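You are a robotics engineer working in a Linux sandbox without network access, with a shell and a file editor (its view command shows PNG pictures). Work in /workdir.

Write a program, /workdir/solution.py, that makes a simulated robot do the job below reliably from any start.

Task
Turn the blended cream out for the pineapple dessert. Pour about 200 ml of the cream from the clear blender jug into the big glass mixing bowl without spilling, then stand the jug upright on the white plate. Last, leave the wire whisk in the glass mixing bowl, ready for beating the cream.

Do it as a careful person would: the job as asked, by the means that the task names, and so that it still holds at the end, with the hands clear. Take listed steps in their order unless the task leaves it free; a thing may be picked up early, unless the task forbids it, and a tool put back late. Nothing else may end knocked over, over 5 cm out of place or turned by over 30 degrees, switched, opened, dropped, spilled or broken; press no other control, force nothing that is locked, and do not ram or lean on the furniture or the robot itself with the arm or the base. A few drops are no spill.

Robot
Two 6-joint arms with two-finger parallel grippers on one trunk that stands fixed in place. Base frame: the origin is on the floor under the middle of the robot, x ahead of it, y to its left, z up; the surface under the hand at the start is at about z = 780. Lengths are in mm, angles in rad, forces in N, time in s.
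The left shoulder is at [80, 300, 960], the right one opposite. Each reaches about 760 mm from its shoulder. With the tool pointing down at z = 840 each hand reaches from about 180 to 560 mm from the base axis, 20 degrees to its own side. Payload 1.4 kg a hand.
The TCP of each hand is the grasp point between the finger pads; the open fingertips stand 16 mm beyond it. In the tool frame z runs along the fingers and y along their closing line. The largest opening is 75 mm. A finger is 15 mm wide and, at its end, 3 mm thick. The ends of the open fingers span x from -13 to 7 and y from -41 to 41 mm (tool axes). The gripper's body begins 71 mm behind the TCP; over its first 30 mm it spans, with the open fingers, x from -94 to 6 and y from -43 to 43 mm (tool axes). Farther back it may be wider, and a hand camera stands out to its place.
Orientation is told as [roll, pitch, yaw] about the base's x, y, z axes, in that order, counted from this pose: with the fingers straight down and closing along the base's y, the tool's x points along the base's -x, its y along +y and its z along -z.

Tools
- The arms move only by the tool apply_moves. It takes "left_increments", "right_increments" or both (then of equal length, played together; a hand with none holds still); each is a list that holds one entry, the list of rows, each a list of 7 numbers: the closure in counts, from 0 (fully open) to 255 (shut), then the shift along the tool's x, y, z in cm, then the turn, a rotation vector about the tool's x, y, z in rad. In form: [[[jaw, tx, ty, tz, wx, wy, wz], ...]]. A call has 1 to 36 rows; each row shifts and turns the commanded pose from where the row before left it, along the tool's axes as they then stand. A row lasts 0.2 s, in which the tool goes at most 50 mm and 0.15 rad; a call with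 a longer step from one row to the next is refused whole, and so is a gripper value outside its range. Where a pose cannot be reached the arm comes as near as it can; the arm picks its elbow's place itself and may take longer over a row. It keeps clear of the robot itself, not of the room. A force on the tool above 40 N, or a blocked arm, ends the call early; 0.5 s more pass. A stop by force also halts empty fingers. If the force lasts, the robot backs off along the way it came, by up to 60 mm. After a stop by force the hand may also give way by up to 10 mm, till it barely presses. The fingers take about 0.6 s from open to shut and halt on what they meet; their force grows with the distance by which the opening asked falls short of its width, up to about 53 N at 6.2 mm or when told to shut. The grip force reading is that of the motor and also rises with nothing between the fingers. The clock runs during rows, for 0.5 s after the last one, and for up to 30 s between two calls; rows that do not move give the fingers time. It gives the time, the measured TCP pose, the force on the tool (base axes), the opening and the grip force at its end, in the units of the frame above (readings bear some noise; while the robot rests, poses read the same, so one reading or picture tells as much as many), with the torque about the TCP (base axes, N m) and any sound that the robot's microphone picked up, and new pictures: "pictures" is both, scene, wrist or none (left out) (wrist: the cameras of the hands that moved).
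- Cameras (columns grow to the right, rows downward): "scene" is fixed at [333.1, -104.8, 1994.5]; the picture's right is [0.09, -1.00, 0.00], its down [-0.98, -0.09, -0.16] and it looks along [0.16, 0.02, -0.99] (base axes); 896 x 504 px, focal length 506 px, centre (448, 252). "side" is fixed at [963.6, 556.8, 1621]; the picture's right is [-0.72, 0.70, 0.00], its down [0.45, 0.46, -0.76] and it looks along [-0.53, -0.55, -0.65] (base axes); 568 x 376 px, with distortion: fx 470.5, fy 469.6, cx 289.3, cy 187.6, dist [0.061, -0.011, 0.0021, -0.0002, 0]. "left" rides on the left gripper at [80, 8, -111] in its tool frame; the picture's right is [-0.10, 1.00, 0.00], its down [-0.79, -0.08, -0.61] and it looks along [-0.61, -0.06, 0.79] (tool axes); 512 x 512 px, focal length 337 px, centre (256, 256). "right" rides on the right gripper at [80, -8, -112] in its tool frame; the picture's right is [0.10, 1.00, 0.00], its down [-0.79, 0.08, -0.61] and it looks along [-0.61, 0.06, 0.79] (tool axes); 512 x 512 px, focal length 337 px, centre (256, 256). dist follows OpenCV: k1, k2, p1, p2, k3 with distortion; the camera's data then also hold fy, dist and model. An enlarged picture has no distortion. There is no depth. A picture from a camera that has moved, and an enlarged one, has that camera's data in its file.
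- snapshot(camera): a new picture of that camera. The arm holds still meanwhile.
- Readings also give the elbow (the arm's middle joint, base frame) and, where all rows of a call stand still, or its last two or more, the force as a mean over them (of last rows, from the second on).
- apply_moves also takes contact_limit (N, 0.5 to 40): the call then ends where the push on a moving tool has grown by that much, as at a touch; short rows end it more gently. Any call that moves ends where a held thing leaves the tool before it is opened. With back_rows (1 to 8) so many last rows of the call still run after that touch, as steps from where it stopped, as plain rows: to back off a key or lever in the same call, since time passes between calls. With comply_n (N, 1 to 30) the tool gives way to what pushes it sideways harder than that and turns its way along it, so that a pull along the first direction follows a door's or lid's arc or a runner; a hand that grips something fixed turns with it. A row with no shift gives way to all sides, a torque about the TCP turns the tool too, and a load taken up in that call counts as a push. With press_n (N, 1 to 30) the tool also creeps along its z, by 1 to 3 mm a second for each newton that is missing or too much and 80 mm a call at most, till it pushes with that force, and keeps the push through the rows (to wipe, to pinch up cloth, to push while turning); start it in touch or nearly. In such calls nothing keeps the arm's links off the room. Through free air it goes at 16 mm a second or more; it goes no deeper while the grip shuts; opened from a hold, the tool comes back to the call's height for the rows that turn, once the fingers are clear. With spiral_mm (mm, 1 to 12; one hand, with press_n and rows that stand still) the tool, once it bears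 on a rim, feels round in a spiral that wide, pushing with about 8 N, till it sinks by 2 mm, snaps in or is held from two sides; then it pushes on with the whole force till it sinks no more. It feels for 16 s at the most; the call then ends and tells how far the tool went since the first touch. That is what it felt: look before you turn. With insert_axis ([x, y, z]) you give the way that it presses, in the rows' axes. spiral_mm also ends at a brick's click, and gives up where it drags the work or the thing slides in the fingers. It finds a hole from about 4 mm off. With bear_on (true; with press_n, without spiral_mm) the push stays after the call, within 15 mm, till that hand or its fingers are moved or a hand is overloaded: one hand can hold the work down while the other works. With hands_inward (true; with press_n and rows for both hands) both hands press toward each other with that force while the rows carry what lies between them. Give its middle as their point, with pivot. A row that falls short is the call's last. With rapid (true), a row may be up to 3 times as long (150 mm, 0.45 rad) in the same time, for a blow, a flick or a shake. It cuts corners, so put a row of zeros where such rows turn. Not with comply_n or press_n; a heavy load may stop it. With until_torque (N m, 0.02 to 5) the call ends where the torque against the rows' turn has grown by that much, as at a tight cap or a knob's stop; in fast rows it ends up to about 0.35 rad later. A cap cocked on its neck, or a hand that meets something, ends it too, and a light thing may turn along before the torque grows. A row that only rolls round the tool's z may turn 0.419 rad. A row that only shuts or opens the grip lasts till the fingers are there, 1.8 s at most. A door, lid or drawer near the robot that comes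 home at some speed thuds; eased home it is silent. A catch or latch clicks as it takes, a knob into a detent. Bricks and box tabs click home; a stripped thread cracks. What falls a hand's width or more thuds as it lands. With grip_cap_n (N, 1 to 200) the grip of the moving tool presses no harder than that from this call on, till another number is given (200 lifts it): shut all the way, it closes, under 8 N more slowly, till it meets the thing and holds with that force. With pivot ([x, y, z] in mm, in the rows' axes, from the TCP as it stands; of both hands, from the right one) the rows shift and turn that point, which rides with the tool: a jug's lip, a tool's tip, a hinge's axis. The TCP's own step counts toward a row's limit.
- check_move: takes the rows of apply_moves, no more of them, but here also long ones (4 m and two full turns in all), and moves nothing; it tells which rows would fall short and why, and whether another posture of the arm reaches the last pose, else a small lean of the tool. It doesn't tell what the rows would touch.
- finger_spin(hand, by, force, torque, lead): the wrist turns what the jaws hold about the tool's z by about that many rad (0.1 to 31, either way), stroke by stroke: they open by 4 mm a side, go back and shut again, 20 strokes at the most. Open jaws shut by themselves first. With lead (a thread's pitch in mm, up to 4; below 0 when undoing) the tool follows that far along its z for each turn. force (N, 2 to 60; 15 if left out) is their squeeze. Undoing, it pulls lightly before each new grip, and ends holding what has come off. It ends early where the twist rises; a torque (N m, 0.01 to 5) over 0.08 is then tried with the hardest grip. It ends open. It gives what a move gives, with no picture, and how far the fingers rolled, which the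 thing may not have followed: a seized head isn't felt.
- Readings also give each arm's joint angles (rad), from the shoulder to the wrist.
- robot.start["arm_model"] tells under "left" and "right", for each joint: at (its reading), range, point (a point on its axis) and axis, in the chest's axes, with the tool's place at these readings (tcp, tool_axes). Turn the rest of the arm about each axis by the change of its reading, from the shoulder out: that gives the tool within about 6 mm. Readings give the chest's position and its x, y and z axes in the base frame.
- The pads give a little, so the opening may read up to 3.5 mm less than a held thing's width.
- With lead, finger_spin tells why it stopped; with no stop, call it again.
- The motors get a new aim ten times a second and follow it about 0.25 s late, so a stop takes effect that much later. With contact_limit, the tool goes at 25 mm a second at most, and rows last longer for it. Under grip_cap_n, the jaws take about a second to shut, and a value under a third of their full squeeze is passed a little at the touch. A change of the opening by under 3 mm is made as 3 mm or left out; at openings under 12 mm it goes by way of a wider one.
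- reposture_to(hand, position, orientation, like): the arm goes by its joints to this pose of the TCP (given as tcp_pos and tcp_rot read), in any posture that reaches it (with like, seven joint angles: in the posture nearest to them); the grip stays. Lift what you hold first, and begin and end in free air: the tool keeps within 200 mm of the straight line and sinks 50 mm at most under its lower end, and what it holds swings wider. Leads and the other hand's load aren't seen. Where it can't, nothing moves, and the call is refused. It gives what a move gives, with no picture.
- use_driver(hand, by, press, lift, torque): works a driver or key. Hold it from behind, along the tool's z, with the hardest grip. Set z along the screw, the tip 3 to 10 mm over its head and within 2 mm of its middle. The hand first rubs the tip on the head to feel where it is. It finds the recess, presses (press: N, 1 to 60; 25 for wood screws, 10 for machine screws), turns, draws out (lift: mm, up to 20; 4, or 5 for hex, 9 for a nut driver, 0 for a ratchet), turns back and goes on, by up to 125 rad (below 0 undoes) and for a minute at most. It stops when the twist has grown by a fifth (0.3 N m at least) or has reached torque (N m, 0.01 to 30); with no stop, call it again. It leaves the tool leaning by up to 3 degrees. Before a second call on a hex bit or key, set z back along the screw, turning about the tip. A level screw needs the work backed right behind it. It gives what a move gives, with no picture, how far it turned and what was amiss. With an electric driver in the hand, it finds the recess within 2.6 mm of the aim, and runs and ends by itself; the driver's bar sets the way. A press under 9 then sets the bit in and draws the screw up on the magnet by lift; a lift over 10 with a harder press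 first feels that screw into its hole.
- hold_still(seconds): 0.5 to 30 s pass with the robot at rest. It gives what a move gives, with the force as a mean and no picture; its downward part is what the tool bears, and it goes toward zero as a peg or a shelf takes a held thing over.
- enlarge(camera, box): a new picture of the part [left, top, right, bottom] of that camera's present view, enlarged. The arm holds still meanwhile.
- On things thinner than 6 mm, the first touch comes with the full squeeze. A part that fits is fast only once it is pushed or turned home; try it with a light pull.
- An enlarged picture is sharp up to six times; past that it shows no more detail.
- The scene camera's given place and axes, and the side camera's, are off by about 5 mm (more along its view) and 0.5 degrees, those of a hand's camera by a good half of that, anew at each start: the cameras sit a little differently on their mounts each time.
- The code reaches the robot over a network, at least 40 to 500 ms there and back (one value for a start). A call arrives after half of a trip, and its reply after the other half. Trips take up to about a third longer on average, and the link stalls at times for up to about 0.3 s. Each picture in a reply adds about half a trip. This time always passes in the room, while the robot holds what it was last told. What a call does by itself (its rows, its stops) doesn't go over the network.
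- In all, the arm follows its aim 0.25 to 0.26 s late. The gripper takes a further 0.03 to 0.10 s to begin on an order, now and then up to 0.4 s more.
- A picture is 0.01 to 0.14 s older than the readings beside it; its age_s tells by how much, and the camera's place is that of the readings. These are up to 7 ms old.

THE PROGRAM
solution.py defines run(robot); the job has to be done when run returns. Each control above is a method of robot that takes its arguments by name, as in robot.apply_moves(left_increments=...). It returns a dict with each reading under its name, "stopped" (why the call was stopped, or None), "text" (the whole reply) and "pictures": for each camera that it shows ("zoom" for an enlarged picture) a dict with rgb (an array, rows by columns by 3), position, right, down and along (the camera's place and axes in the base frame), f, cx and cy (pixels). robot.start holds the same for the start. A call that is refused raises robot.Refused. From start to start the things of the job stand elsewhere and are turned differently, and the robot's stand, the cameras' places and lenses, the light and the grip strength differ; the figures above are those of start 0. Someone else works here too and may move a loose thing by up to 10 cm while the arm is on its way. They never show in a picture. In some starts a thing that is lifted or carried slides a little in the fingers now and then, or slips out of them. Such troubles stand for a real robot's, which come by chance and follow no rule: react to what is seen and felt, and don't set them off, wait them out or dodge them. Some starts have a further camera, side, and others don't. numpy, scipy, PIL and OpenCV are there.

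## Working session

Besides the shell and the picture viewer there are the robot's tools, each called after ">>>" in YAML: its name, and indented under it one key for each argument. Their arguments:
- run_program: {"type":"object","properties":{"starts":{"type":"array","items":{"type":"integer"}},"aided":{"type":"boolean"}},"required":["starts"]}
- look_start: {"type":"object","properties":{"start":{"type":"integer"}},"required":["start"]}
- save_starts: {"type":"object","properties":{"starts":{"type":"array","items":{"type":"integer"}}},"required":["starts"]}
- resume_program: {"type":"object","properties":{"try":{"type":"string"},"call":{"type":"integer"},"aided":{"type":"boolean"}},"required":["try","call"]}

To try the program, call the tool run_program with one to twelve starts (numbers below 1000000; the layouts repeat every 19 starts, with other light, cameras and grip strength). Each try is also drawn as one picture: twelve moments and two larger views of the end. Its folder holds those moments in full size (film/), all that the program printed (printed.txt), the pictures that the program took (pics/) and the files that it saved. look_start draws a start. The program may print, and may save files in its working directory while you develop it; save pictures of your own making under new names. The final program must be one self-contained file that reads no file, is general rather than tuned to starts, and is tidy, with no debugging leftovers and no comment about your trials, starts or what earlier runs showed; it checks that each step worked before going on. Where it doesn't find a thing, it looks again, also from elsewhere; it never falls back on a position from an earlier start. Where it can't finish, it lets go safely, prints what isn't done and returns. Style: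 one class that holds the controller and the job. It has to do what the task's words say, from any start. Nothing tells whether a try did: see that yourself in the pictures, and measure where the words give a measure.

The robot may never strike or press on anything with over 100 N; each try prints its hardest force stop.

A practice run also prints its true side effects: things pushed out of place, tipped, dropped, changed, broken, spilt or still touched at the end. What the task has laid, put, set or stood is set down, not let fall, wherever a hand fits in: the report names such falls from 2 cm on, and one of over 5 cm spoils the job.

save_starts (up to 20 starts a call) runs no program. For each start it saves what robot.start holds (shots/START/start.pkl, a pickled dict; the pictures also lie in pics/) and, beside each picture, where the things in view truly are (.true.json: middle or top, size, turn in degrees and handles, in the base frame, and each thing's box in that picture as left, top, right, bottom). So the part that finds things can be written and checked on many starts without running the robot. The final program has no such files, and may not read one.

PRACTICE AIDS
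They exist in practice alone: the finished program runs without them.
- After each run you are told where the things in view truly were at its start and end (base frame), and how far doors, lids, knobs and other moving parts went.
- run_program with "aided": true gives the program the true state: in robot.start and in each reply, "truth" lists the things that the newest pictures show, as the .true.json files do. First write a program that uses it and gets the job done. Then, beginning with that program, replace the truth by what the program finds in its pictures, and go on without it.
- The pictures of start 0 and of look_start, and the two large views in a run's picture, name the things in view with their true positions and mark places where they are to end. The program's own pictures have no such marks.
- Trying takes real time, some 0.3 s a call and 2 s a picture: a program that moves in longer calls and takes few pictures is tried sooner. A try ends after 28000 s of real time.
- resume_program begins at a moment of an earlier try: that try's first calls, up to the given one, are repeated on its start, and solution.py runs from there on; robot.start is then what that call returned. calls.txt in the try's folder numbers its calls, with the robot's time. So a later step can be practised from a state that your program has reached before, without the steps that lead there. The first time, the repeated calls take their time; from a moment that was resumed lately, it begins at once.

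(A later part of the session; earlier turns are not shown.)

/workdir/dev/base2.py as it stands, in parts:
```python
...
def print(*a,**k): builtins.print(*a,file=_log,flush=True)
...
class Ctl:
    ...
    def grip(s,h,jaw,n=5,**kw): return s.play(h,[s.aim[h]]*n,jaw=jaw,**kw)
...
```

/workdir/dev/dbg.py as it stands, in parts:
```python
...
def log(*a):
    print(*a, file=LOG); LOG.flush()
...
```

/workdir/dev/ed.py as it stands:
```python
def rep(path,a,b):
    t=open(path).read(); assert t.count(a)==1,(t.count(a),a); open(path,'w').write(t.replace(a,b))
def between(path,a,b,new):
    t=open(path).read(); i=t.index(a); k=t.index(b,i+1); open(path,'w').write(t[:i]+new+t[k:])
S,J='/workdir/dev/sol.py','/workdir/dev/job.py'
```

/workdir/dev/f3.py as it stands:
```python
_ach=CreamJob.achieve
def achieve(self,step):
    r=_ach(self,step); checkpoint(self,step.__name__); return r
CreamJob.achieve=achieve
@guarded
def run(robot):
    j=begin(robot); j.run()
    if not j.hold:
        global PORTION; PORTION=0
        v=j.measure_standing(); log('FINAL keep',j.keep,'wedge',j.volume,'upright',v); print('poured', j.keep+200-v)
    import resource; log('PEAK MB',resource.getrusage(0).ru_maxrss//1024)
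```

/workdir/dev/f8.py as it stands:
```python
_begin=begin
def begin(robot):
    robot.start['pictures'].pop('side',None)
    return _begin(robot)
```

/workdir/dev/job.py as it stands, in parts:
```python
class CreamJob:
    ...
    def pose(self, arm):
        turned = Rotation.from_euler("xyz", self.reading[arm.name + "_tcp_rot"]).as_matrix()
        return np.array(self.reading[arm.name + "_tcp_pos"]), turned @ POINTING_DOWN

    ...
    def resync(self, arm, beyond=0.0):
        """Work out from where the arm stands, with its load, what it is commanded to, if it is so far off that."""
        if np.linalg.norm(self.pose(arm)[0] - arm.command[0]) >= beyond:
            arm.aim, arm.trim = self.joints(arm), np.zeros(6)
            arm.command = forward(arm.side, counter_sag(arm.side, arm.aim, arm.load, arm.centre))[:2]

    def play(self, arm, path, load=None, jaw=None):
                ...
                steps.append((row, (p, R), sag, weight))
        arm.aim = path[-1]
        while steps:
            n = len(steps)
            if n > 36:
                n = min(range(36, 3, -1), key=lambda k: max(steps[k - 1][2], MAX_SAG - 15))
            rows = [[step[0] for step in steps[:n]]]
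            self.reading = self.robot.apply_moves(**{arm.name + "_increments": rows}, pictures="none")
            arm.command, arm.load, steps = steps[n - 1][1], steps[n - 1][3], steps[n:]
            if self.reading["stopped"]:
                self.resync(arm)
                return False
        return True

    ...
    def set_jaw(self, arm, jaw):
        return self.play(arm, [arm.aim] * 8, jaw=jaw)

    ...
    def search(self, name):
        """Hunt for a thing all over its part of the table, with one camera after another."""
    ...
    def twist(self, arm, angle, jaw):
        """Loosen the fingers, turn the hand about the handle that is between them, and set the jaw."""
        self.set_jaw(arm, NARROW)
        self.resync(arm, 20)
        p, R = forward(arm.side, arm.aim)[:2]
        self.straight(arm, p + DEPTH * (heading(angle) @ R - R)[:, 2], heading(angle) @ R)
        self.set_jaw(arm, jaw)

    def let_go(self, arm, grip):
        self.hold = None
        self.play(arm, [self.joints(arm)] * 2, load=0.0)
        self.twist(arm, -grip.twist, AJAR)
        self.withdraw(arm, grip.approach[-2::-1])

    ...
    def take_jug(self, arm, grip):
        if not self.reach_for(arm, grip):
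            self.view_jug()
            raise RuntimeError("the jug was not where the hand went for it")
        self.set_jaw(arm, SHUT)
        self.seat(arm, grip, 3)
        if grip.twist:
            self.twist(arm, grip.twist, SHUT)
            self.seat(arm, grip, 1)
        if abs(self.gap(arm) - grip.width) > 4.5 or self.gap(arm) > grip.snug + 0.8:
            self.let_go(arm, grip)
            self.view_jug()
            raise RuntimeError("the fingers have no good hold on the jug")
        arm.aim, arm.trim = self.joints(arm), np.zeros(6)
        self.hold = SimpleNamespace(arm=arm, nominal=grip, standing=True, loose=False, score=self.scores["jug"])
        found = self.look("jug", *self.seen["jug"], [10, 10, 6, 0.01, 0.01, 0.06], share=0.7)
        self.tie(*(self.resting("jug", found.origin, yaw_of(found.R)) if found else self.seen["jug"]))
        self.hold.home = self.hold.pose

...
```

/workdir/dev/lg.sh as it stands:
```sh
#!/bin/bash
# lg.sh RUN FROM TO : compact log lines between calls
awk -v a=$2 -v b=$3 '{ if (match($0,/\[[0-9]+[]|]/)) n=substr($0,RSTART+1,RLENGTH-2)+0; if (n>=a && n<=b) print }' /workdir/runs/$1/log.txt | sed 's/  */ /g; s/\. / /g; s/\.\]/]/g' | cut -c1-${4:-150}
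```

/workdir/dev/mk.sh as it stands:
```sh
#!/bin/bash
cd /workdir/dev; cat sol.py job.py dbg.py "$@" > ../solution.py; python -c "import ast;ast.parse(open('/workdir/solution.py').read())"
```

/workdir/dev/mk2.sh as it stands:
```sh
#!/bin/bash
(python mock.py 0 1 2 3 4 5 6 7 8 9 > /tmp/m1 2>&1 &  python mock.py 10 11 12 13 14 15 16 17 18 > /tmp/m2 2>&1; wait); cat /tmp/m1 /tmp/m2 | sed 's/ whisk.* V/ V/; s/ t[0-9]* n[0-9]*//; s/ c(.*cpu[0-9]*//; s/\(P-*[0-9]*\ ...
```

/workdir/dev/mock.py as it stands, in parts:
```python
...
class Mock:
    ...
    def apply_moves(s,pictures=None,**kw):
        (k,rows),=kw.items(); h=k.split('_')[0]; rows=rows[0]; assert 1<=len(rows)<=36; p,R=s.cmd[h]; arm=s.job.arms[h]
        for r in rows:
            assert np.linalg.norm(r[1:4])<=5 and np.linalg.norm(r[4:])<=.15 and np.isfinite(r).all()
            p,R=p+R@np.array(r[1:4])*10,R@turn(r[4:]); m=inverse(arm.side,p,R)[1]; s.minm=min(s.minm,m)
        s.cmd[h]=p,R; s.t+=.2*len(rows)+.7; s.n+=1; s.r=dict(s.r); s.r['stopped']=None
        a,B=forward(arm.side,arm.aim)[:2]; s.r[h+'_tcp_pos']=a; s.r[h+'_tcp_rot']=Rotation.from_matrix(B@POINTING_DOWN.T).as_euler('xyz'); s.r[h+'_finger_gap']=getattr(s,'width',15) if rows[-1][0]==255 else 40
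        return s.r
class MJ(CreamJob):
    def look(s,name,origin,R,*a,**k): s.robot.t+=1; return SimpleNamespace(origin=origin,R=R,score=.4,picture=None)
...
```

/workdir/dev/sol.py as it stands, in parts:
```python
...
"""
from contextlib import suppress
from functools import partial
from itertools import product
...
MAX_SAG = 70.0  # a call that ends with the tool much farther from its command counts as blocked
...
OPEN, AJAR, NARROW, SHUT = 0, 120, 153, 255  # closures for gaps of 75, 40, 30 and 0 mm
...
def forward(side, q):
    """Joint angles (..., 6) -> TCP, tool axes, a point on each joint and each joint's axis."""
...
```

>>> resume_program:
  try: "069_start8"
  call: 59

```text
start 8: the program ran to its end; ended at 124 s after 2 calls; force stops 0; side effects: jug is still touched; picture: runs/070_start8/film.png
truly, at the start (base frame, mm): blender jug middle [671.0, 76.0, 891.0], turned -19.0 degrees; glass mixing bowl middle [620.0, -170.0, 830.0], turned -90.0 degrees; side plate middle [502.0, 357.0, 790.0], turned 161.0 degrees; whisk middle [447.0, 8.0, 807.0], turned 83.0 degrees; teaspoon middle [792.0, 274.0, 834.0], turned -75.0 degrees; small black cup middle [798.0, 245.0, 808.0], turned -90.0 degrees; drinking glass middle [808.0, -140.0, 826.0], turned -90.0 degrees
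truly, at the end (base frame, mm): blender jug middle [672.0, 83.0, 899.0], turned -28.0 degrees; glass mixing bowl middle [620.0, -170.0, 830.0], turned -90.0 degrees; side plate middle [502.0, 357.0, 790.0], turned 161.0 degrees; whisk middle [447.0, 8.0, 807.0], turned 83.0 degrees; blender speed dial middle [807.0, 59.0, 857.0], turned to 0.0 degrees (shut 0.0, open 135.0); teaspoon middle [792.0, 274.0, 834.0], turned -75.0 degrees; small black cup middle [798.0, 245.0, 808.0], turned -90.0 degrees; blender base middle [895.0, 59.0, 857.0], turned -90.0 degrees; drinking glass middle [808.0, -140.0, 826.0], turned -90.0 degrees; pineapple piece middle [910.0, 293.0, 815.0], turned 48.0 degrees; pineapple piece middle [899.0, 313.0, 814.0], turned 79.0 degrees; pineapple piece middle [908.0, 301.0, 806.0], turned 66.0 degrees; pineapple piece middle [932.0, 265.0, 799.0], turned 39.0 degrees; pineapple piece middle [926.0, 292.0, 806.0], turned -31.0 degrees; pineapple piece middle [917.0, 318.0, 814.0], turned 66.0 degrees; pineapple piece middle [930.0, 299.0, 814.0], turned -24.0 degrees
truly, parts that move: blender speed dial turns from 0 (shut) to 135 (open) degrees: 0 at the start, 0 to 0 on the way, 0 at the end; pulse button slides from 0 (shut) to 3 (open) mm: -0 at the start, -0 to -0 on the way, -0 at the end
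time: 122.5
left_tcp_pos: [278.9, 300.3, 1149.2]
left_tcp_rot: [0.002, -0.595, -0.003]
left_contact_force: [0.8, -0.4, 0.9]
left_torque: [-0.02, 0.01, 0.03]
left_finger_gap: 40.0
left_grasp_force: 0.2
left_joint angles: [-0.002, -0.349, 0.0, 1.449, 1.447, 1.569, -0.005]
left_elbow: [-10.1, 300.1, 1208.0]
right_tcp_pos: [604.6, 158.7, 971.4]
right_tcp_rot: [-0.178, -1.405, 1.562]
right_contact_force: [-9.4, -4.7, -1.9]
right_torque: [0.25, -0.09, -0.02]
right_finger_gap: 15.4
right_grasp_force: 56.8
right_joint angles: [0.536, 1.318, 0.0, 0.358, 0.138, 0.74, -0.211]
right_elbow: [296.9, -159.2, 1026.1]
right hand out of reach, approached as far as the arm can: row 8 (row 8: the arm is stretched; short by 15.0 mm and 0.0 rad)
right joints allow a turn about the tool's z of: [0.0, -1.745]
chest position: [-0.1, 0.0, 959.9]
chest axes: [[1.0, 0.0, 0.0], [0.0, 1.0, 0.0], [0.0, 0.0, 1.0]]
stop
---- None ['stopped', 'text', 'time', 'left_tcp_pos', 'left_tcp_rot', 'left_contact_force', 'left_torque', 'left_finger_gap', 'left_grasp_force', 'left_joint angles', 'left_elbow', 'right_tcp_pos', 'right_tcp_rot', 'right_contact_force', 'right_torque', 'right_finger_gap', 'right_grasp_force', 'right_joint angles', 'right_elbow', 'right hand out of reach, approached as far as the arm can', "right joints allow a turn about the tool's z of", 'chest position', 'chest axes', 'stops so far', 'pictures']
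time: 123.2
left_tcp_pos: [278.9, 300.3, 1149.2]
left_tcp_rot: [0.002, -0.595, -0.003]
left_contact_force: [-0.2, -0.2, -0.1]
left_torque: [0.0, 0.01, -0.04]
left_finger_gap: 40.0
left_grasp_force: 0.1
left_joint angles: [-0.002, -0.349, 0.0, 1.449, 1.447, 1.569, -0.005]
left_elbow: [-10.1, 300.1, 1208.0]
right_tcp_pos: [606.7, 159.8, 983.7]
right_tcp_rot: [-0.426, -1.419, 1.806]
right_contact_force: [-7.2, -4.3, -0.6]
right_torque: [0.38, -0.11, 0.03]
right_finger_gap: 15.4
right_grasp_force: 57.5
right_joint angles: [0.536, 1.314, 0.0, 0.346, 0.115, 0.74, -0.215]
right_elbow: [296.8, -159.9, 1027.2]
right hand out of reach, approached as far as the arm can: row 1 (row 1: the arm is stretched; short by 14.0 mm and 0.0 rad)
right joints allow a turn about the tool's z of: [0.0, -1.745]
chest position: [-0.1, 0.0, 959.9]
chest axes: [[1.0, 0.0, -0.0001], [0.0, 1.0, 0.0], [0.0001, 0.0, 1.0]]
stops so far: 1
---- None [604.9, 158.4, 960.1] 124.4
```

```bash
cd /workdir/runs; grep "out of reach" 0[4-6]*/log.txt | sed 's/\/log.txt: *~~ call//; s/ hand out.*can: /  /' | while read d n rest; do echo "$d $n $rest" | cut -c1-130; awk -v n=$n '$1>=n-1 && $1<=n+1' $d/calls.txt | tr '\n' ';'; echo; done; cd ../dev; n=$(grep "out of reach" ../runs/065_start3014/log.txt | head -1 | awk '{print $3}'); ./lg.sh 065_start3014 $((n-3)) $((n+4)) 150
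```

```text
040_start1015 31 left  row 1 (row 1: the arm can't take that pose from this posture; short by 0.0 mm and 0.052 rad)
30 58.4 s apply_moves;31 58.5 s enlarge;32 64.3 s apply_moves;
044_start65 91 right  row 1 (row 1: the arm can't take that pose from this posture; short by 0.0 mm and 0.052 rad)
90 200.5 s apply_moves;91 202.1 s apply_moves;92 203.9 s apply_moves;
063_start58 30 right  row 5 (row 5: the arm can't take that pose from this posture; short by 5.0 mm and 0.0 rad)
29 55.9 s snapshot;30 56.3 s enlarge;31 59.5 s apply_moves;
064_start3013 56 left  row 1 (row 1: the arm can't take that pose from this posture; short by 0.0 mm and 0.052 rad)
55 125.8 s apply_moves;56 127.6 s apply_moves;57 129.2 s apply_moves;
065_start3014 145 left  row 1 (row 1: the arm can't take that pose from this posture; short by 0.0 mm and 0.052 rad)
144 341.4 s apply_moves;145 343.2 s apply_moves;146 345.4 s apply_moves;
065_start3015 63 right  row 1 (row 1: the arm can't take that pose from this posture; short by 0.0 mm and 0.052 rad)
62 115.7 s apply_moves;63 117.5 s apply_moves;64 119.0 s apply_moves;
069_start8 59 right  row 8 (row 8: the arm is stretched; short by 15.0 mm and 0.0 rad)
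58 118.5 s enlarge;59 122.5 s apply_moves;60 123.8 s apply_moves;
069_start8 60 right  row 3 (row 3: the arm is stretched; short by 12.0 mm and 0.017 rad)
59 122.5 s apply_moves;60 123.8 s apply_moves;61 123.8 s enlarge;
069_start8 100 right  row 7 (row 7: the arm is stretched; short by 10.0 mm and 0.035 rad)
99 227.2 s apply_moves;100 229.7 s apply_moves;101 235.3 s apply_moves;
 [142] left at [638 -7 938] err [ 0 -1 3] [-0.7 -0.7 -0 ] lag 8 gap 40.0 F [-8.1, 4.0, 2.0]
 [143] left at [657 -9 934] err [3 4 4] [-0.2 -0.5 0.7] lag 10 gap 40.0 F [-7.0, 3.3, 1.7]
 reach_for -> True
 [144] left at [656 -14 938] err [ 2 -1 8] [-2.4 -0.6 -0.1] lag 14 gap 15.5 F [-4.2, 3.0, 1.1]
 ~~ call 145 left hand out of reach, approached as far as the arm can: row 1 (row 1: the arm can't take that pose from this posture; short by 0.0 mm a
 [145] left at [656 -14 939] err [ 2 -1 8] [-2.6 -0.5 -0.1] lag 14 gap 29.5 F [-0.3, -0.6, -0.8]
 [146] left at [657 -7 933] err [3 4 2] [-3.3 -1 -0.4] lag 8 gap 29.5 F [-5.8, 4.7, 1.1]
 [147] left at [656 -11 932] err [2 0 2] [-3.6 -1 -1 ] lag 8 gap 16.2 F [-5.4, 3.7, 0.3]
 [148] left at [658 -9 934] err [4 2 4] [-4 -1.3 -0.7] lag 10 gap 30.2 F [1.2, 0.4, 0.3]
 [149] left at [664 -9 935] err [2 3 7] [-3.9 -1.6 0.1] lag 13 gap 30.2 F [-6.6, 4.4, 1.1]
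```

```bash
cd /workdir/runs; python - <<'E'
import glob,re
for d in sorted(glob.glob('06[1-9]*')):
    stop=False; out=[]
    for l in open(d+'/log.txt'):
        if 'stopped:' in l: out.append('STOP')
        m=re.search(r'\[(\d+)\] (\w)\w+ at .*lag (\d+) gap ([\d.]+)',l)
        if m and 28<float(m.group(4))<31 and int(m.group(3))>=19: out.append(f'{m.group(1)}{m.group(2)}:{m.group(3)}')
    if out: print(d,' '.join(out))
E
cd ../dev; ./lg.sh 069_start2 42 58 150
```

```text
061_start2017 STOP STOP
061_start46 54r:19 57r:20 60r:21 STOP
061_start58 STOP STOP
062_start2017 30l:20
063_start58 47r:19
064_start3004 STOP
064_start3005 95r:20
064_start3009 STOP
064_start3013 STOP 114l:19
065_start3010 54r:19 55r:23 57r:23 58r:25 60r:24
065_start3011 STOP
065_start3014 61r:19
065_start3015 61r:22 63r:20 STOP STOP
069_start2 STOP 61l:22
069_start8 46r:22 47r:23 49r:21 50r:24 52r:23 53r:25 55r:25 STOP STOP 105r:19
 [42] left at [575 -27 975] err [-2 1 14] [-0.3 -0.8 0.1] lag 8 gap 40.0 F [-4.2, 1.7, 2.5]
 [43] left at [578 -46 948] err [-2 1 -0] [ 0.1 0.1 -0.1] lag 5 gap 40.0 F [-5.0, 2.7, 1.3]
 [44] left at [585 -65 949] err [ 2 -1 3] [-0.2 -0.8 0 ] lag 7 gap 40.0 F [-8.3, 4.3, 1.3]
 reach_for -> True
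 [45] left at [589 -65 954] err [ 6 -1 8] [-0.7 -2.9 0.8] lag 12 gap 15.0 F [-3.5, 2.1, 1.5]
 [46] fit jug scene (716 -33 780 y8.9 t1.4 s-0.2) 0.415 d [-1 -2 0] [-0.2 1.4 0.5]
 [46|93s] set_down [625 50 810 y100.0 t0.0]
 [46|93s] carry [625 50 810 y100.0 t0.0]
 [47] left at [ 636 -67 1003] err [ 2 -1 19] [-1 -1.4 -0.7] lag 41 gap 15.0 F [1.2, -1.0, -5.3]
 [48] fit jug scene (624 61 842 y100.0 t-6.8 s-1.6) 0.326 d [11 -1 32] [-1.6 -6.8 0.1]
 [49] left at [636 -64 965] err [-0 -4 0] [ 0.3 -0.4 -0.4] lag 63 gap 15.0 F [5.9, -5.4, -8.3]
 [50] fit jug scene (618 51 793 y100.0 t-1.6 s0.9) 0.375 d [ 2 7 -17] [ 0.9 -1.6 -0 ]
 !! call 51 stopped: stopped in row 5 (left hand): the arm was blocked; the commanded pose is now the measured one
 [51] left at [637 -66 952] err [ 0 0 -0] [0 0 0] lag 65 gap 15.0 F [-1.4, -0.1, -2.6]
 !! RAISED the arm with the jug was stopped
[51|108s] pour_cream
 [51|108s] fetch_jug pouring_goal
 [51|108s] set_down [625 50 810 y100.0 t0.0]
 [51|108s] carry [625 50 810 y100.0 t0.0]
 [52] left at [639 -60 958] err [ -1 -3 -29] [ 1.5 3.1 -1.6] lag 93 gap 15.0 F [-6.8, 5.7, -5.0]
 [53] fit jug scene (620 57 788 y99.8 t-1.4 s1.5) 0.372 d [ 7 3 -22] [ 1.5 -1.4 -0.2]
 [54] left at [643 -64 983] err [ 3 -2 -28] [ 1.1 2.6 -1.5] lag 94 gap 15.0 F [2.4, -1.4, -7.5]
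 [55] fit jug scene (630 47 808 y99.7 t0.4 s-0.4) 0.391 d [-3 -4 -2] [-0.4 0.4 -0 ]
 [56] left at [640 -62 973] err [ 4 -3 -40] [ 2 3.4 -1.3] lag 105 gap 15.0 F [11.3, -9.9, -7.9]
 [57] fit jug scene (623 53 800 y100.4 t-1.2 s0.8) 0.382 d [ 4 1 -10] [ 0.8 -1.2 0.6]
 [58] left at [637 -62 951] err [ 1 -2 -41] [ 2 3.5 -1.4] lag 41 gap 15.0 F [4.5, -4.4, 0.3]
```

```bash
cd /workdir/dev; python - <<'E'
from ed import *
rep(S,'from contextlib import suppress\n','import re\nfrom contextlib import suppress\n')
rep(J,'''            arm.command, arm.load, steps = steps[n - 1][1], steps[n - 1][3], steps[n:]
            if self.reading["stopped"]:
''','''            short = re.search(r"out of reach\\D*(\\d+)", self.reading["text"])
            if short:
                n = min(max(int(short[1]), 1), n)  # a row that falls short ends its call; the rest is sent anew
            arm.command, arm.load, steps = steps[n - 1][1], steps[n - 1][3], steps[n:]
            if self.reading["stopped"] or np.linalg.norm(self.pose(arm)[0] - arm.command[0]) > 2 * MAX_SAG:
''')
rep(J,'''        """Loosen the fingers, turn the hand about the handle that is between them, and set the jaw."""
        self.set_jaw(arm, NARROW)
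        self.resync(arm, 20)
''','''        """Turn the hand about the handle that is loose between its fingers, and set the jaw."""
''')
rep(J,'''        self.twist(arm, -grip.twist, AJAR)
''','''        self.set_jaw(arm, NARROW)
        self.resync(arm, 20)
        self.twist(arm, -grip.twist, AJAR)
''')
rep(J,'''            self.twist(arm, grip.twist, SHUT)
''','''            self.set_jaw(arm, NARROW)
            self.twist(arm, grip.twist, SHUT)
''')
E
grep -n "out of reach" job.py; ./mk2.sh | cut -c1-110; ./mk.sh f8.py f3.py
```

```text
71:            short = re.search(r"out of reach\D*(\d+)", self.reading["text"])
0  taker+ P-65 down(468,302,14) hov180/70 V73 m0.08 sag68 dip0 
1  taker+S P-70 down(494,236,14) hov180/82 V73 m0.02 sag65 dip0 
2  takel- down!(650,25,90) down!(650,25,90) taker- P60 down(570,210,85) hov180/72 V73 m-3.17 sag95 dip0 
3  takel-0 down(575,100,110) taker- P60 down(550,75,80) takel- down(533,309,119) hov180/55 V73 m0.09 sag64 dip
4  taker- P50 down(482,248,90) hov180/68 V73 m0.08 sag65 dip0 
5  taker+ P-55 down(550,75,-80) takel+ down(457,320,-105) hov180/65 V73 m0.08 sag67 dip0 
6  taker+S P-75 down(481,249,14) hov180/76 V73 m0.09 sag67 dip0 
7  takelRIM down(575,25,110) taker- P60 down(575,0,80) takel- down(629,239,40) hov180/55 V73 m0.09 sag68 dip0 
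8  taker+S P-40 down!(575,175,-59) takel+ down(502,357,-105) hov180/82 V73 m0.09 sag55 dip0 
9  taker- P50 down(575,-75,80) takel- down(518,316,115) hov180/49 V73 m0.09 sag71 dip0 
10  takel+ P-90 down(459,363,-105) hov180/81 V73 m0.08 sag64 dip0 
11  takelRIM down(600,75,-119) takel+ P-85 down(494,347,-105) hov180/80 V73 m0.09 sag70 dip0 
12  taker+ P-60 down(600,-50,-100) takel+ down(588,282,-130) hov180/78 V73 m0.09 sag62 dip0 
13  taker- P65 down(442,204,95) hov180/68 V73 m0.09 sag62 dip0 
14  taker-0 down!(675,75,100) taker- P55 down!(675,75,90) takel- down(556,293,45) hov180/77 V73 m0.09 sag53 di
15  taker- P55 down(575,150,90) takel- down(461,344,119) hov180/66 V73 m0.07 sag70 dip0 
16  takel+ down(575,50,-70) taker+ P-45 down(575,25,-90) takel+ down(571,275,-130) hov180/78 V73 m0.09 sag69 d
17  takel+ down!(600,-100,-100) taker+ P-65 down(600,-100,-100) takel+ down(482,307,-119) hov180/70 V73 m0.09 
18  taker+ P-50 down(550,75,-80) takel+ down(485,338,-105) hov180/79 V73 m0.08 sag67 dip0 
```

>>> run_program:
  starts: [8,2]

```text
start 8: the program ran to its end; ended at 415 s after 202 calls; force stops 0; side effects: none; picture: runs/071_start8/film.png
truly, at the start (base frame, mm): blender jug middle [671.0, 76.0, 891.0], turned -19.0 degrees; glass mixing bowl middle [620.0, -170.0, 830.0], turned -90.0 degrees; side plate middle [502.0, 357.0, 790.0], turned 161.0 degrees; whisk middle [447.0, 8.0, 807.0], turned 83.0 degrees; teaspoon middle [792.0, 274.0, 834.0], turned -75.0 degrees; small black cup middle [798.0, 245.0, 808.0], turned -90.0 degrees; drinking glass middle [808.0, -140.0, 826.0], turned -90.0 degrees
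truly, at the end (base frame, mm): blender jug middle [509.0, 383.0, 897.0], turned -102.0 degrees; glass mixing bowl middle [620.0, -170.0, 830.0], turned -90.0 degrees; side plate middle [502.0, 357.0, 790.0], turned 161.0 degrees; whisk middle [629.0, -222.0, 867.0], turned 94.0 degrees
truly, parts that move: blender speed dial turns from 0 (shut) to 135 (open) degrees: 0 at the start, 0 to 0 on the way, 0 at the end; pulse button slides from 0 (shut) to 3 (open) mm: -0 at the start, -0 to -0 on the way, -0 at the end; jug safety pin slides from 0 (shut) to 5 (open) mm: -0 at the start, -0 to -0 on the way, -0 at the end
The cream is poured (about 212 ml), the jug stands on the plate and the whisk lies in the bowl.
poured 214.0

start 2: the program ran to its end; ended at 392 s after 191 calls; force stops 0; side effects: none; picture: runs/071_start2/film.png
truly, at the start (base frame, mm): blender jug middle [688.0, -39.0, 891.0], turned 9.0 degrees; glass mixing bowl middle [620.0, -270.0, 830.0], turned -90.0 degrees; side plate middle [570.0, 210.0, 790.0], turned -90.0 degrees; whisk middle [460.0, -80.0, 807.0], turned -90.0 degrees; filler cap middle [765.0, 450.0, 801.0], turned -70.0 degrees; blender lid middle [765.0, 450.0, 792.0], turned -70.0 degrees; drinking glass middle [808.0, -240.0, 826.0], turned -90.0 degrees; teaspoon middle [792.0, 174.0, 834.0], turned -75.0 degrees; small black cup middle [798.0, 145.0, 808.0], turned -90.0 degrees
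truly, at the end (base frame, mm): blender jug middle [570.0, 195.0, 897.0], turned 81.0 degrees; glass mixing bowl middle [620.0, -270.0, 830.0], turned -90.0 degrees; side plate middle [570.0, 210.0, 790.0], turned -90.0 degrees; whisk middle [635.0, -224.0, 870.0], turned -110.0 degrees
truly, parts that move: blender speed dial turns from 0 (shut) to 135 (open) degrees: 0 at the start, 0 to 0 on the way, 0 at the end; jug safety pin slides from 0 (shut) to 5 (open) mm: -0 at the start, -0 to -0 on the way, -0 at the end
The cream is poured (about 206 ml), the jug stands on the plate and the whisk lies in the bowl.
poured 194.0
```

```bash
cd /workdir/dev; python - <<'E'
t=open('mock.py').read()
t=t.replace("a,B=forward(arm.side,arm.aim)[:2]; s.r[h","a,B=forward(arm.side,arm.aim)[:2]\n        if np.linalg.norm(a-p)>100: a,B=p,R\n        s.r[h")
open('mock.py','w').write(t)
E
python mock.py 2 | cut -c1-200; grep -c "~~.*reach\|stopped" ../runs/071*/log.txt; ./mk.sh f3.py
```

```text
2  takel- down!(650,25,90) taker- P60 P60 down(570,210,85) hov180/72 whiskr7y118 V73 t298 n92 m0.09 sag67 dip0 c(41, 'travel') cpu5 
../runs/071_start2/log.txt:0
../runs/071_start8/log.txt:0
```

>>> run_program:
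  starts: [4000,4001,4002,4003,4004,4005,4006,4007]

```text
start 4000: the program ran to its end; ended at 346 s after 180 calls; force stops 0; side effects: none; picture: runs/072_start4000/film.png
truly, at the start (base frame, mm): blender jug middle [609.0, 102.0, 891.0], turned -100.0 degrees; glass mixing bowl middle [570.0, -170.0, 830.0], turned -90.0 degrees; side plate middle [459.0, 363.0, 790.0], turned -168.0 degrees; whisk middle [392.0, -41.0, 807.0], turned -90.0 degrees; teaspoon middle [742.0, 274.0, 834.0], turned -75.0 degrees; small black cup middle [748.0, 245.0, 808.0], turned -90.0 degrees; drinking glass middle [758.0, -140.0, 826.0], turned -90.0 degrees; filler cap middle [715.0, 550.0, 801.0], turned -70.0 degrees; blender lid middle [715.0, 550.0, 792.0], turned -70.0 degrees; blender speed dial middle [757.0, 59.0, 857.0], turned to 0.0 degrees (shut 0.0, open 135.0); pulse button middle [763.0, 54.0, 818.0], slid to -0.0 (shut 0.0, open 3.0)
truly, at the end (base frame, mm): blender jug middle [465.0, 383.0, 897.0], turned -104.0 degrees; glass mixing bowl middle [570.0, -170.0, 830.0], turned -90.0 degrees; side plate middle [459.0, 363.0, 790.0], turned -168.0 degrees; whisk middle [584.0, -122.0, 870.0], turned -96.0 degrees
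truly, parts that move: blender speed dial turns from 0 (shut) to 135 (open) degrees: 0 at the start, 0 to 0 on the way, 0 at the end; pulse button slides from 0 (shut) to 3 (open) mm: -0 at the start, -0 to -0 on the way, -0 at the end; jug safety pin slides from 0 (shut) to 5 (open) mm: -0 at the start, -0 to -0 on the way, -0 at the end
The cream is poured (about 209 ml), the jug stands on the plate and the whisk lies in the bowl.
poured 207.0

start 4001: the program ran to its end; ended at 619 s after 292 calls; force stops 0; side effects: side plate was pushed out of place; picture: runs/072_start4001/film.png
truly, at the start (base frame, mm): blender jug middle [680.0, 70.0, 891.0], turned 175.0 degrees; glass mixing bowl middle [620.0, -170.0, 830.0], turned -90.0 degrees; side plate middle [494.0, 347.0, 790.0], turned -74.0 degrees; whisk middle [460.0, 20.0, 807.0], turned -90.0 degrees; teaspoon middle [792.0, 274.0, 834.0], turned -75.0 degrees; small black cup middle [798.0, 245.0, 808.0], turned -90.0 degrees; drinking glass middle [808.0, -140.0, 826.0], turned -90.0 degrees
truly, at the end (base frame, mm): blender jug middle [428.0, 494.0, 897.0], turned -77.0 degrees; glass mixing bowl middle [620.0, -170.0, 830.0], turned -90.0 degrees; side plate middle [438.0, 480.0, 790.0], turned -84.0 degrees; whisk middle [568.0, -166.0, 868.0], turned -8.0 degrees
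truly, parts that move: blender speed dial turns from 0 (shut) to 135 (open) degrees: 0 at the start, 0 to 0 on the way, 0 at the end; pulse button slides from 0 (shut) to 3 (open) mm: -0 at the start, -0 to -0 on the way, -0 at the end; jug safety pin slides from 0 (shut) to 5 (open) mm: -0 at the start, -0 to -0 on the way, -0 at the end
The cream is poured (about 200 ml), the jug stands on the plate and the whisk lies in the bowl.
poured 203.0

start 4002: the program ran to its end; ended at 456 s after 233 calls; force stops 0; side effects: none; picture: runs/072_start4002/film.png
truly, at the start (base frame, mm): blender jug middle [644.0, 4.0, 891.0], turned -48.0 degrees; glass mixing bowl middle [632.0, -338.0, 830.0], turned -93.0 degrees; side plate middle [588.0, 282.0, 790.0], turned -88.0 degrees; whisk middle [460.0, -30.0, 807.0], turned -90.0 degrees; teaspoon middle [792.0, 224.0, 834.0], turned -75.0 degrees; small black cup middle [798.0, 195.0, 808.0], turned -90.0 degrees; filler cap middle [765.0, 500.0, 801.0], turned -70.0 degrees; blender lid middle [765.0, 500.0, 792.0], turned -70.0 degrees; drinking glass middle [808.0, -190.0, 826.0], turned -90.0 degrees
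truly, at the end (base frame, mm): blender jug middle [601.0, 294.0, 897.0], turned -118.0 degrees; glass mixing bowl middle [632.0, -338.0, 830.0], turned -93.0 degrees; side plate middle [588.0, 282.0, 790.0], turned -88.0 degrees; whisk middle [643.0, -385.0, 871.0], turned 94.0 degrees
truly, parts that move: blender speed dial turns from 0 (shut) to 135 (open) degrees: 0 at the start, 0 to 0 on the way, 0 at the end; pulse button slides from 0 (shut) to 3 (open) mm: -0 at the start, -0 to -0 on the way, -0 at the end
The cream is poured (about 215 ml), the jug stands on the plate and the whisk lies in the bowl.
poured 205.0

start 4003: the program ran to its end; ended at 386 s after 188 calls; force stops 0; side effects: none; picture: runs/072_start4003/film.png
truly, at the start (base frame, mm): blender jug middle [654.0, 23.0, 891.0], turned 95.0 degrees; glass mixing bowl middle [585.0, -241.0, 830.0], turned -87.0 degrees; side plate middle [442.0, 204.0, 790.0], turned 179.0 degrees; whisk middle [401.0, -120.0, 807.0], turned -92.0 degrees; teaspoon middle [742.0, 224.0, 834.0], turned -75.0 degrees; small black cup middle [748.0, 195.0, 808.0], turned -90.0 degrees; drinking glass middle [758.0, -190.0, 826.0], turned -90.0 degrees; filler cap middle [715.0, 500.0, 801.0], turned -70.0 degrees; blender lid middle [715.0, 500.0, 792.0], turned -70.0 degrees
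truly, at the end (base frame, mm): blender jug middle [442.0, 180.0, 897.0], turned 94.0 degrees; glass mixing bowl middle [585.0, -241.0, 830.0], turned -87.0 degrees; side plate middle [442.0, 204.0, 790.0], turned 179.0 degrees; whisk middle [586.0, -290.0, 870.0], turned 93.0 degrees
truly, parts that move: blender speed dial turns from 0 (shut) to 135 (open) degrees: 0 at the start, 0 to 0 on the way, 0 at the end; pulse button slides from 0 (shut) to 3 (open) mm: -0 at the start, -0 to -0 on the way, -0 at the end
The cream is poured (about 199 ml), the jug stands on the plate and the whisk lies in the bowl.
poured 202.0

start 4004: the program ran to its end; ended at 474 s after 234 calls; force stops 0; side effects: none; picture: runs/072_start4004/film.png
truly, at the start (base frame, mm): blender jug middle [751.0, 30.0, 891.0], turned 95.0 degrees; glass mixing bowl middle [670.0, -220.0, 830.0], turned -90.0 degrees; side plate middle [556.0, 293.0, 790.0], turned -174.0 degrees; whisk middle [488.0, -55.0, 807.0], turned 99.0 degrees
truly, at the end (base frame, mm): blender jug middle [541.0, 275.0, 897.0], turned 42.0 degrees; glass mixing bowl middle [670.0, -220.0, 830.0], turned -90.0 degrees; side plate middle [556.0, 293.0, 790.0], turned -174.0 degrees; whisk middle [523.0, -135.0, 807.0], turned 98.0 degrees
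truly, parts that move: blender speed dial turns from 0 (shut) to 135 (open) degrees: 0 at the start, 0 to 0 on the way, 0 at the end; pulse button slides from 0 (shut) to 3 (open) mm: -0 at the start, -0 to -0 on the way, -0 at the end; jug safety pin slides from 0 (shut) to 5 (open) mm: -0 at the start, -0 to -0 on the way, -0 at the end
Stopped because no hand can get at the whisk. Not done: leaving the whisk in the bowl, checking that the jug still stands on the plate.
poured 202.0

start 4005: the program ran to its end; ended at 401 s after 205 calls; force stops 0; side effects: none; picture: runs/072_start4005/film.png
truly, at the start (base frame, mm): blender jug middle [562.0, -2.0, 891.0], turned 112.0 degrees; glass mixing bowl middle [565.0, -343.0, 830.0], turned -8.0 degrees; side plate middle [461.0, 344.0, 790.0], turned -82.0 degrees; whisk middle [410.0, -30.0, 807.0], turned -90.0 degrees; teaspoon middle [742.0, 224.0, 834.0], turned -75.0 degrees; small black cup middle [748.0, 195.0, 808.0], turned -90.0 degrees; drinking glass middle [758.0, -190.0, 826.0], turned -90.0 degrees; filler cap middle [715.0, 500.0, 801.0], turned -70.0 degrees; blender lid middle [715.0, 500.0, 792.0], turned -70.0 degrees
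truly, at the end (base frame, mm): blender jug middle [479.0, 326.0, 897.0], turned 124.0 degrees; glass mixing bowl middle [565.0, -343.0, 830.0], turned -8.0 degrees; side plate middle [461.0, 344.0, 790.0], turned -82.0 degrees; whisk middle [581.0, -392.0, 870.0], turned 98.0 degrees
truly, parts that move: blender speed dial turns from 0 (shut) to 135 (open) degrees: 0 at the start, 0 to 0 on the way, 0 at the end; pulse button slides from 0 (shut) to 3 (open) mm: -0 at the start, -0 to -0 on the way, -0 at the end
The cream is poured (about 203 ml), the jug stands on the plate and the whisk lies in the bowl.
poured 212.0

start 4006: the program ran to its end; ended at 480 s after 252 calls; force stops 0; side effects: none; picture: runs/072_start4006/film.png
truly, at the start (base frame, mm): blender jug middle [650.0, 50.0, 891.0], turned -90.0 degrees; glass mixing bowl middle [613.0, -195.0, 830.0], turned -6.0 degrees; side plate middle [571.0, 275.0, 790.0], turned -180.0 degrees; whisk middle [438.0, -22.0, 807.0], turned -89.0 degrees; teaspoon middle [792.0, 224.0, 834.0], turned -75.0 degrees; small black cup middle [798.0, 195.0, 808.0], turned -90.0 degrees; filler cap middle [765.0, 500.0, 801.0], turned -70.0 degrees; drinking glass middle [808.0, -190.0, 826.0], turned -90.0 degrees; blender lid middle [765.0, 500.0, 792.0], turned -70.0 degrees
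truly, at the end (base frame, mm): blender jug middle [585.0, 287.0, 897.0], turned -130.0 degrees; glass mixing bowl middle [613.0, -195.0, 830.0], turned -6.0 degrees; side plate middle [571.0, 275.0, 790.0], turned -180.0 degrees; whisk middle [611.0, -143.0, 869.0], turned -85.0 degrees
truly, parts that move: blender speed dial turns from 0 (shut) to 135 (open) degrees: 0 at the start, 0 to 0 on the way, 0 at the end; pulse button slides from 0 (shut) to 3 (open) mm: -0 at the start, -0 to -0 on the way, -0 at the end
The cream is poured (about 206 ml), the jug stands on the plate and the whisk lies in the bowl.
poured 206.0

start 4007: the program ran to its end; ended at 406 s after 207 calls; force stops 0; side effects: none; picture: runs/072_start4007/film.png
truly, at the start (base frame, mm): blender jug middle [659.0, 84.0, 891.0], turned -88.0 degrees; glass mixing bowl middle [592.0, -338.0, 830.0], turned -141.0 degrees; side plate middle [482.0, 307.0, 790.0], turned -3.0 degrees; whisk middle [429.0, 12.0, 807.0], turned 93.0 degrees; teaspoon middle [792.0, 224.0, 834.0], turned -75.0 degrees; small black cup middle [798.0, 195.0, 808.0], turned -90.0 degrees; filler cap middle [765.0, 500.0, 801.0], turned -70.0 degrees; blender lid middle [765.0, 500.0, 792.0], turned -70.0 degrees; drinking glass middle [808.0, -190.0, 826.0], turned -90.0 degrees
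truly, at the end (base frame, mm): blender jug middle [460.0, 294.0, 897.0], turned 17.0 degrees; glass mixing bowl middle [592.0, -338.0, 830.0], turned -141.0 degrees; side plate middle [482.0, 307.0, 790.0], turned -3.0 degrees; whisk middle [575.0, -388.0, 866.0], turned 72.0 degrees
truly, parts that move: blender speed dial turns from 0 (shut) to 135 (open) degrees: 0 at the start, 0 to 0 on the way, 0 at the end; pulse button slides from 0 (shut) to 3 (open) mm: -0 at the start, -0 to -0 on the way, -0 at the end
The cream is poured (about 197 ml), the jug stands on the plate and the whisk lies in the bowl.
poured 201.0
```

```bash
cd /workdir/dev; grep -v " at \[\| fit \|measure_cream\|each\|scan" ../runs/072_start4001/log.txt | sed 's/  */ /g; s/\. / /g' | cut -c1-130 | sed -n '/CHECKPOINT pour_cream/,/CHECKPOINT place_jug/p' | head -70; echo; grep -v " at \[" ../runs/072_start4004/log.txt | sed 's/  */ /g; s/\. / /g' | cut -c1-130 | sed -n '/\] place_whisk/,$p' | head -36
```

```text
CHECKPOINT pour_cream call 135
[135|296s] place_jug
 [136|296s] fetch_jug plate_goal
 [136|296s] no_plan there is no place to pass the jug on
 no_plan -> there is no place to pass the jug on
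 !! RAISED there is no place to pass the jug on
[136|296s] place_jug
 [137|296s] fetch_jug plate_goal
 [137|296s] set_down [600 75 810 y-130.0 t-0.0]
 [137|296s] carry [600 75 810 y-130.0 t-0.0]
 !! RAISED the jug has slid or swung round in the fingers
[141|308s] place_jug
 [142|308s] fetch_jug plate_goal
 [142|308s] right_jug
 [142|308s] tie_hanging
 [142|308s] see_swung
 see_swung -> (598 80 799 y-128.4 t-1.0 s-1.9) 0.469
 tie_hanging -> [6.56, -1.16, -0.69]
 [145|308s] carry [600 50 897 y-130.0 t0.0]
 [146|328s] tie_hanging
 [146|328s] see_swung
 see_swung -> (596 53 918 y-130.0 t-0.2 s-0.1) 0.444
 tie_hanging -> [0.69, 0.16, -0.18]
 [150|349s] tie_hanging
 [150|349s] see_swung
 see_swung -> (598 50 779 y-129.8 t-0.6 s-1.2) 0.463
 tie_hanging -> [3.82, -0.95, -0.3]
 [153|349s] let_go left HANDLE_GRIPS0
 [169|387s] take_jug left HANDLE_GRIPS0
 fetch_jug -> [490 344 817 y-105.0 t-0.0]
 [183|424s] set_down [490 344 817 y-105.0 t-0.0] plate
 [183|424s] carry [490 344 817 y-105.0 t-0.0]
 !! call 184 stopped: stopped in row 10 (left hand): the arm was blocked; the commanded pose is now the measured one
 !! RAISED the arm with the jug was stopped
[184|428s] place_jug
 [185|428s] fetch_jug plate_goal
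 fetch_jug -> [490 344 817 y-105.0 t-0.0]
 [185|428s] set_down [490 344 817 y-105.0 t-0.0] plate
 [185|428s] carry [490 344 817 y-105.0 t-0.0]
 !! RAISED the plate has been moved
[195|446s] place_jug
 [196|446s] fetch_jug plate_goal
 fetch_jug -> [464 364 817 y-105.0 t-0.0]
 [196|446s] set_down [464 364 817 y-105.0 t-0.0] plate
 [196|446s] carry [464 364 817 y-105.0 t-0.0]
 !! RAISED the plate has been moved
[203|454s] place_jug
 [204|454s] fetch_jug plate_goal
 fetch_jug -> [428 396 817 y-80.0 t-0.0]
 [204|454s] set_down [428 396 817 y-80.0 t-0.0] plate
 [204|454s] carry [428 396 817 y-80.0 t-0.0]
 !! RAISED the plate has been moved
[211|464s] place_jug
 [212|464s] fetch_jug plate_goal
 fetch_jug -> [383 441 817 y-80.0 t-0.0]
 [212|464s] set_down [383 441 817 y-80.0 t-0.0] plate
 [212|464s] carry [383 441 817 y-80.0 t-0.0]
 !! RAISED the plate has been moved
[220|475s] place_jug
 [221|475s] fetch_jug plate_goal
 fetch_jug -> [320 494 817 y-65.0 t-0.0]
 [221|475s] set_down [320 494 817 y-65.0 t-0.0] plate
 [221|475s] carry [320 494 817 y-65.0 t-0.0]
 !! RAISED the plate has been moved
[227|484s] place_jug
 [228|484s] fetch_jug plate_goal
 fetch_jug -> [434 477 817 y-80.0 t-0.0]
 [228|484s] set_down [434 477 817 y-80.0 t-0.0] plate
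 [228|484s] carry [434 477 817 y-80.0 t-0.0]
 [237|504s] let_go left HANDLE_GRIPS0

[196|412s] place_whisk
 [197] fit bowl side (667 -209 782 y0.2 t-0.1 s0.5) 0.254 d [0 0 2.] [ 0.5 -0.1 0.2]
 [197|412s] take_whisk
 [198] fit whisk side (484 -41 801 y98.9 t-3.9 s0.3) 0.504 d [5 1 1.] [0.4 0.3 0.8]
 [198|412s] plan_whisk
 plan_whisk -> (right, WHISK_GRIPS18, bowl_goal)
 [198|412s] reach_for right WHISK_GRIPS18
 [201] fit near whisk right (514 -74 798 y102.2 t-3.9 s0.3) 0.339 d [-37 -24 1.] [0.5 0.3 3.2]
 [203] fit near whisk right (517 -82 796 y103.0 t-3.7 s0.2) 0.266 d [-9 -2 -3.] [0.3 0.5 0.8]
 reach_for -> False
 !! RAISED the whisk has been moved
[206|436s] place_whisk
 [207] fit bowl side (667 -210 781 y-1.0 t0.0 s0.5) 0.242 d [ 0 -1 1.] [ 0.5 0 -1.2]
 [207|436s] take_whisk
 [208] fit whisk side (522 -124 799 y98.5 t-3.9 s-0.2) 0.435 d [-87 -25 6.] [-0.2 0.3 -0.4]
 [208|436s] plan_whisk
 [208|436s] no_plan no hand can get at the whisk
 no_plan -> no hand can get at the whisk
 !! RAISED no hand can get at the whisk
[208|436s] place_whisk
 [209] fit bowl side (667 -211 781 y1.1 t0.2 s0.2) 0.247 d [ 0 -1 1.] [0.2 0.2 2.1]
 [209|436s] take_whisk
 [210] fit whisk side (521 -121 800 y98.3 t-4.2 s-0.3) 0.535 d [ 3 0 -0.] [-0.3 0 -0.1]
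 [210|436s] plan_whisk
 [210|436s] no_plan no hand can get at the whisk
 no_plan -> no hand can get at the whisk
 !! RAISED no hand can get at the whisk
[210|436s] place_whisk
 [211] fit bowl side (666 -210 782 y0.1 t0.3 s0.4) 0.243 d [-1 1 2.] [ 0.4 0.3 -1 ]
 [211|436s] take_whisk
 [212] fit whisk side (521 -124 800 y98.6 t-4.3 s0.4) 0.541 d [-3 1 0.] [ 0.4 -0.2 0.2]
 [212|436s] plan_whisk
 [212|436s] no_plan no hand can get at the whisk
 [212|436s] put_back
 no_plan -> no hand can get at the whisk
 !! RAISED no hand can get at the whisk
```

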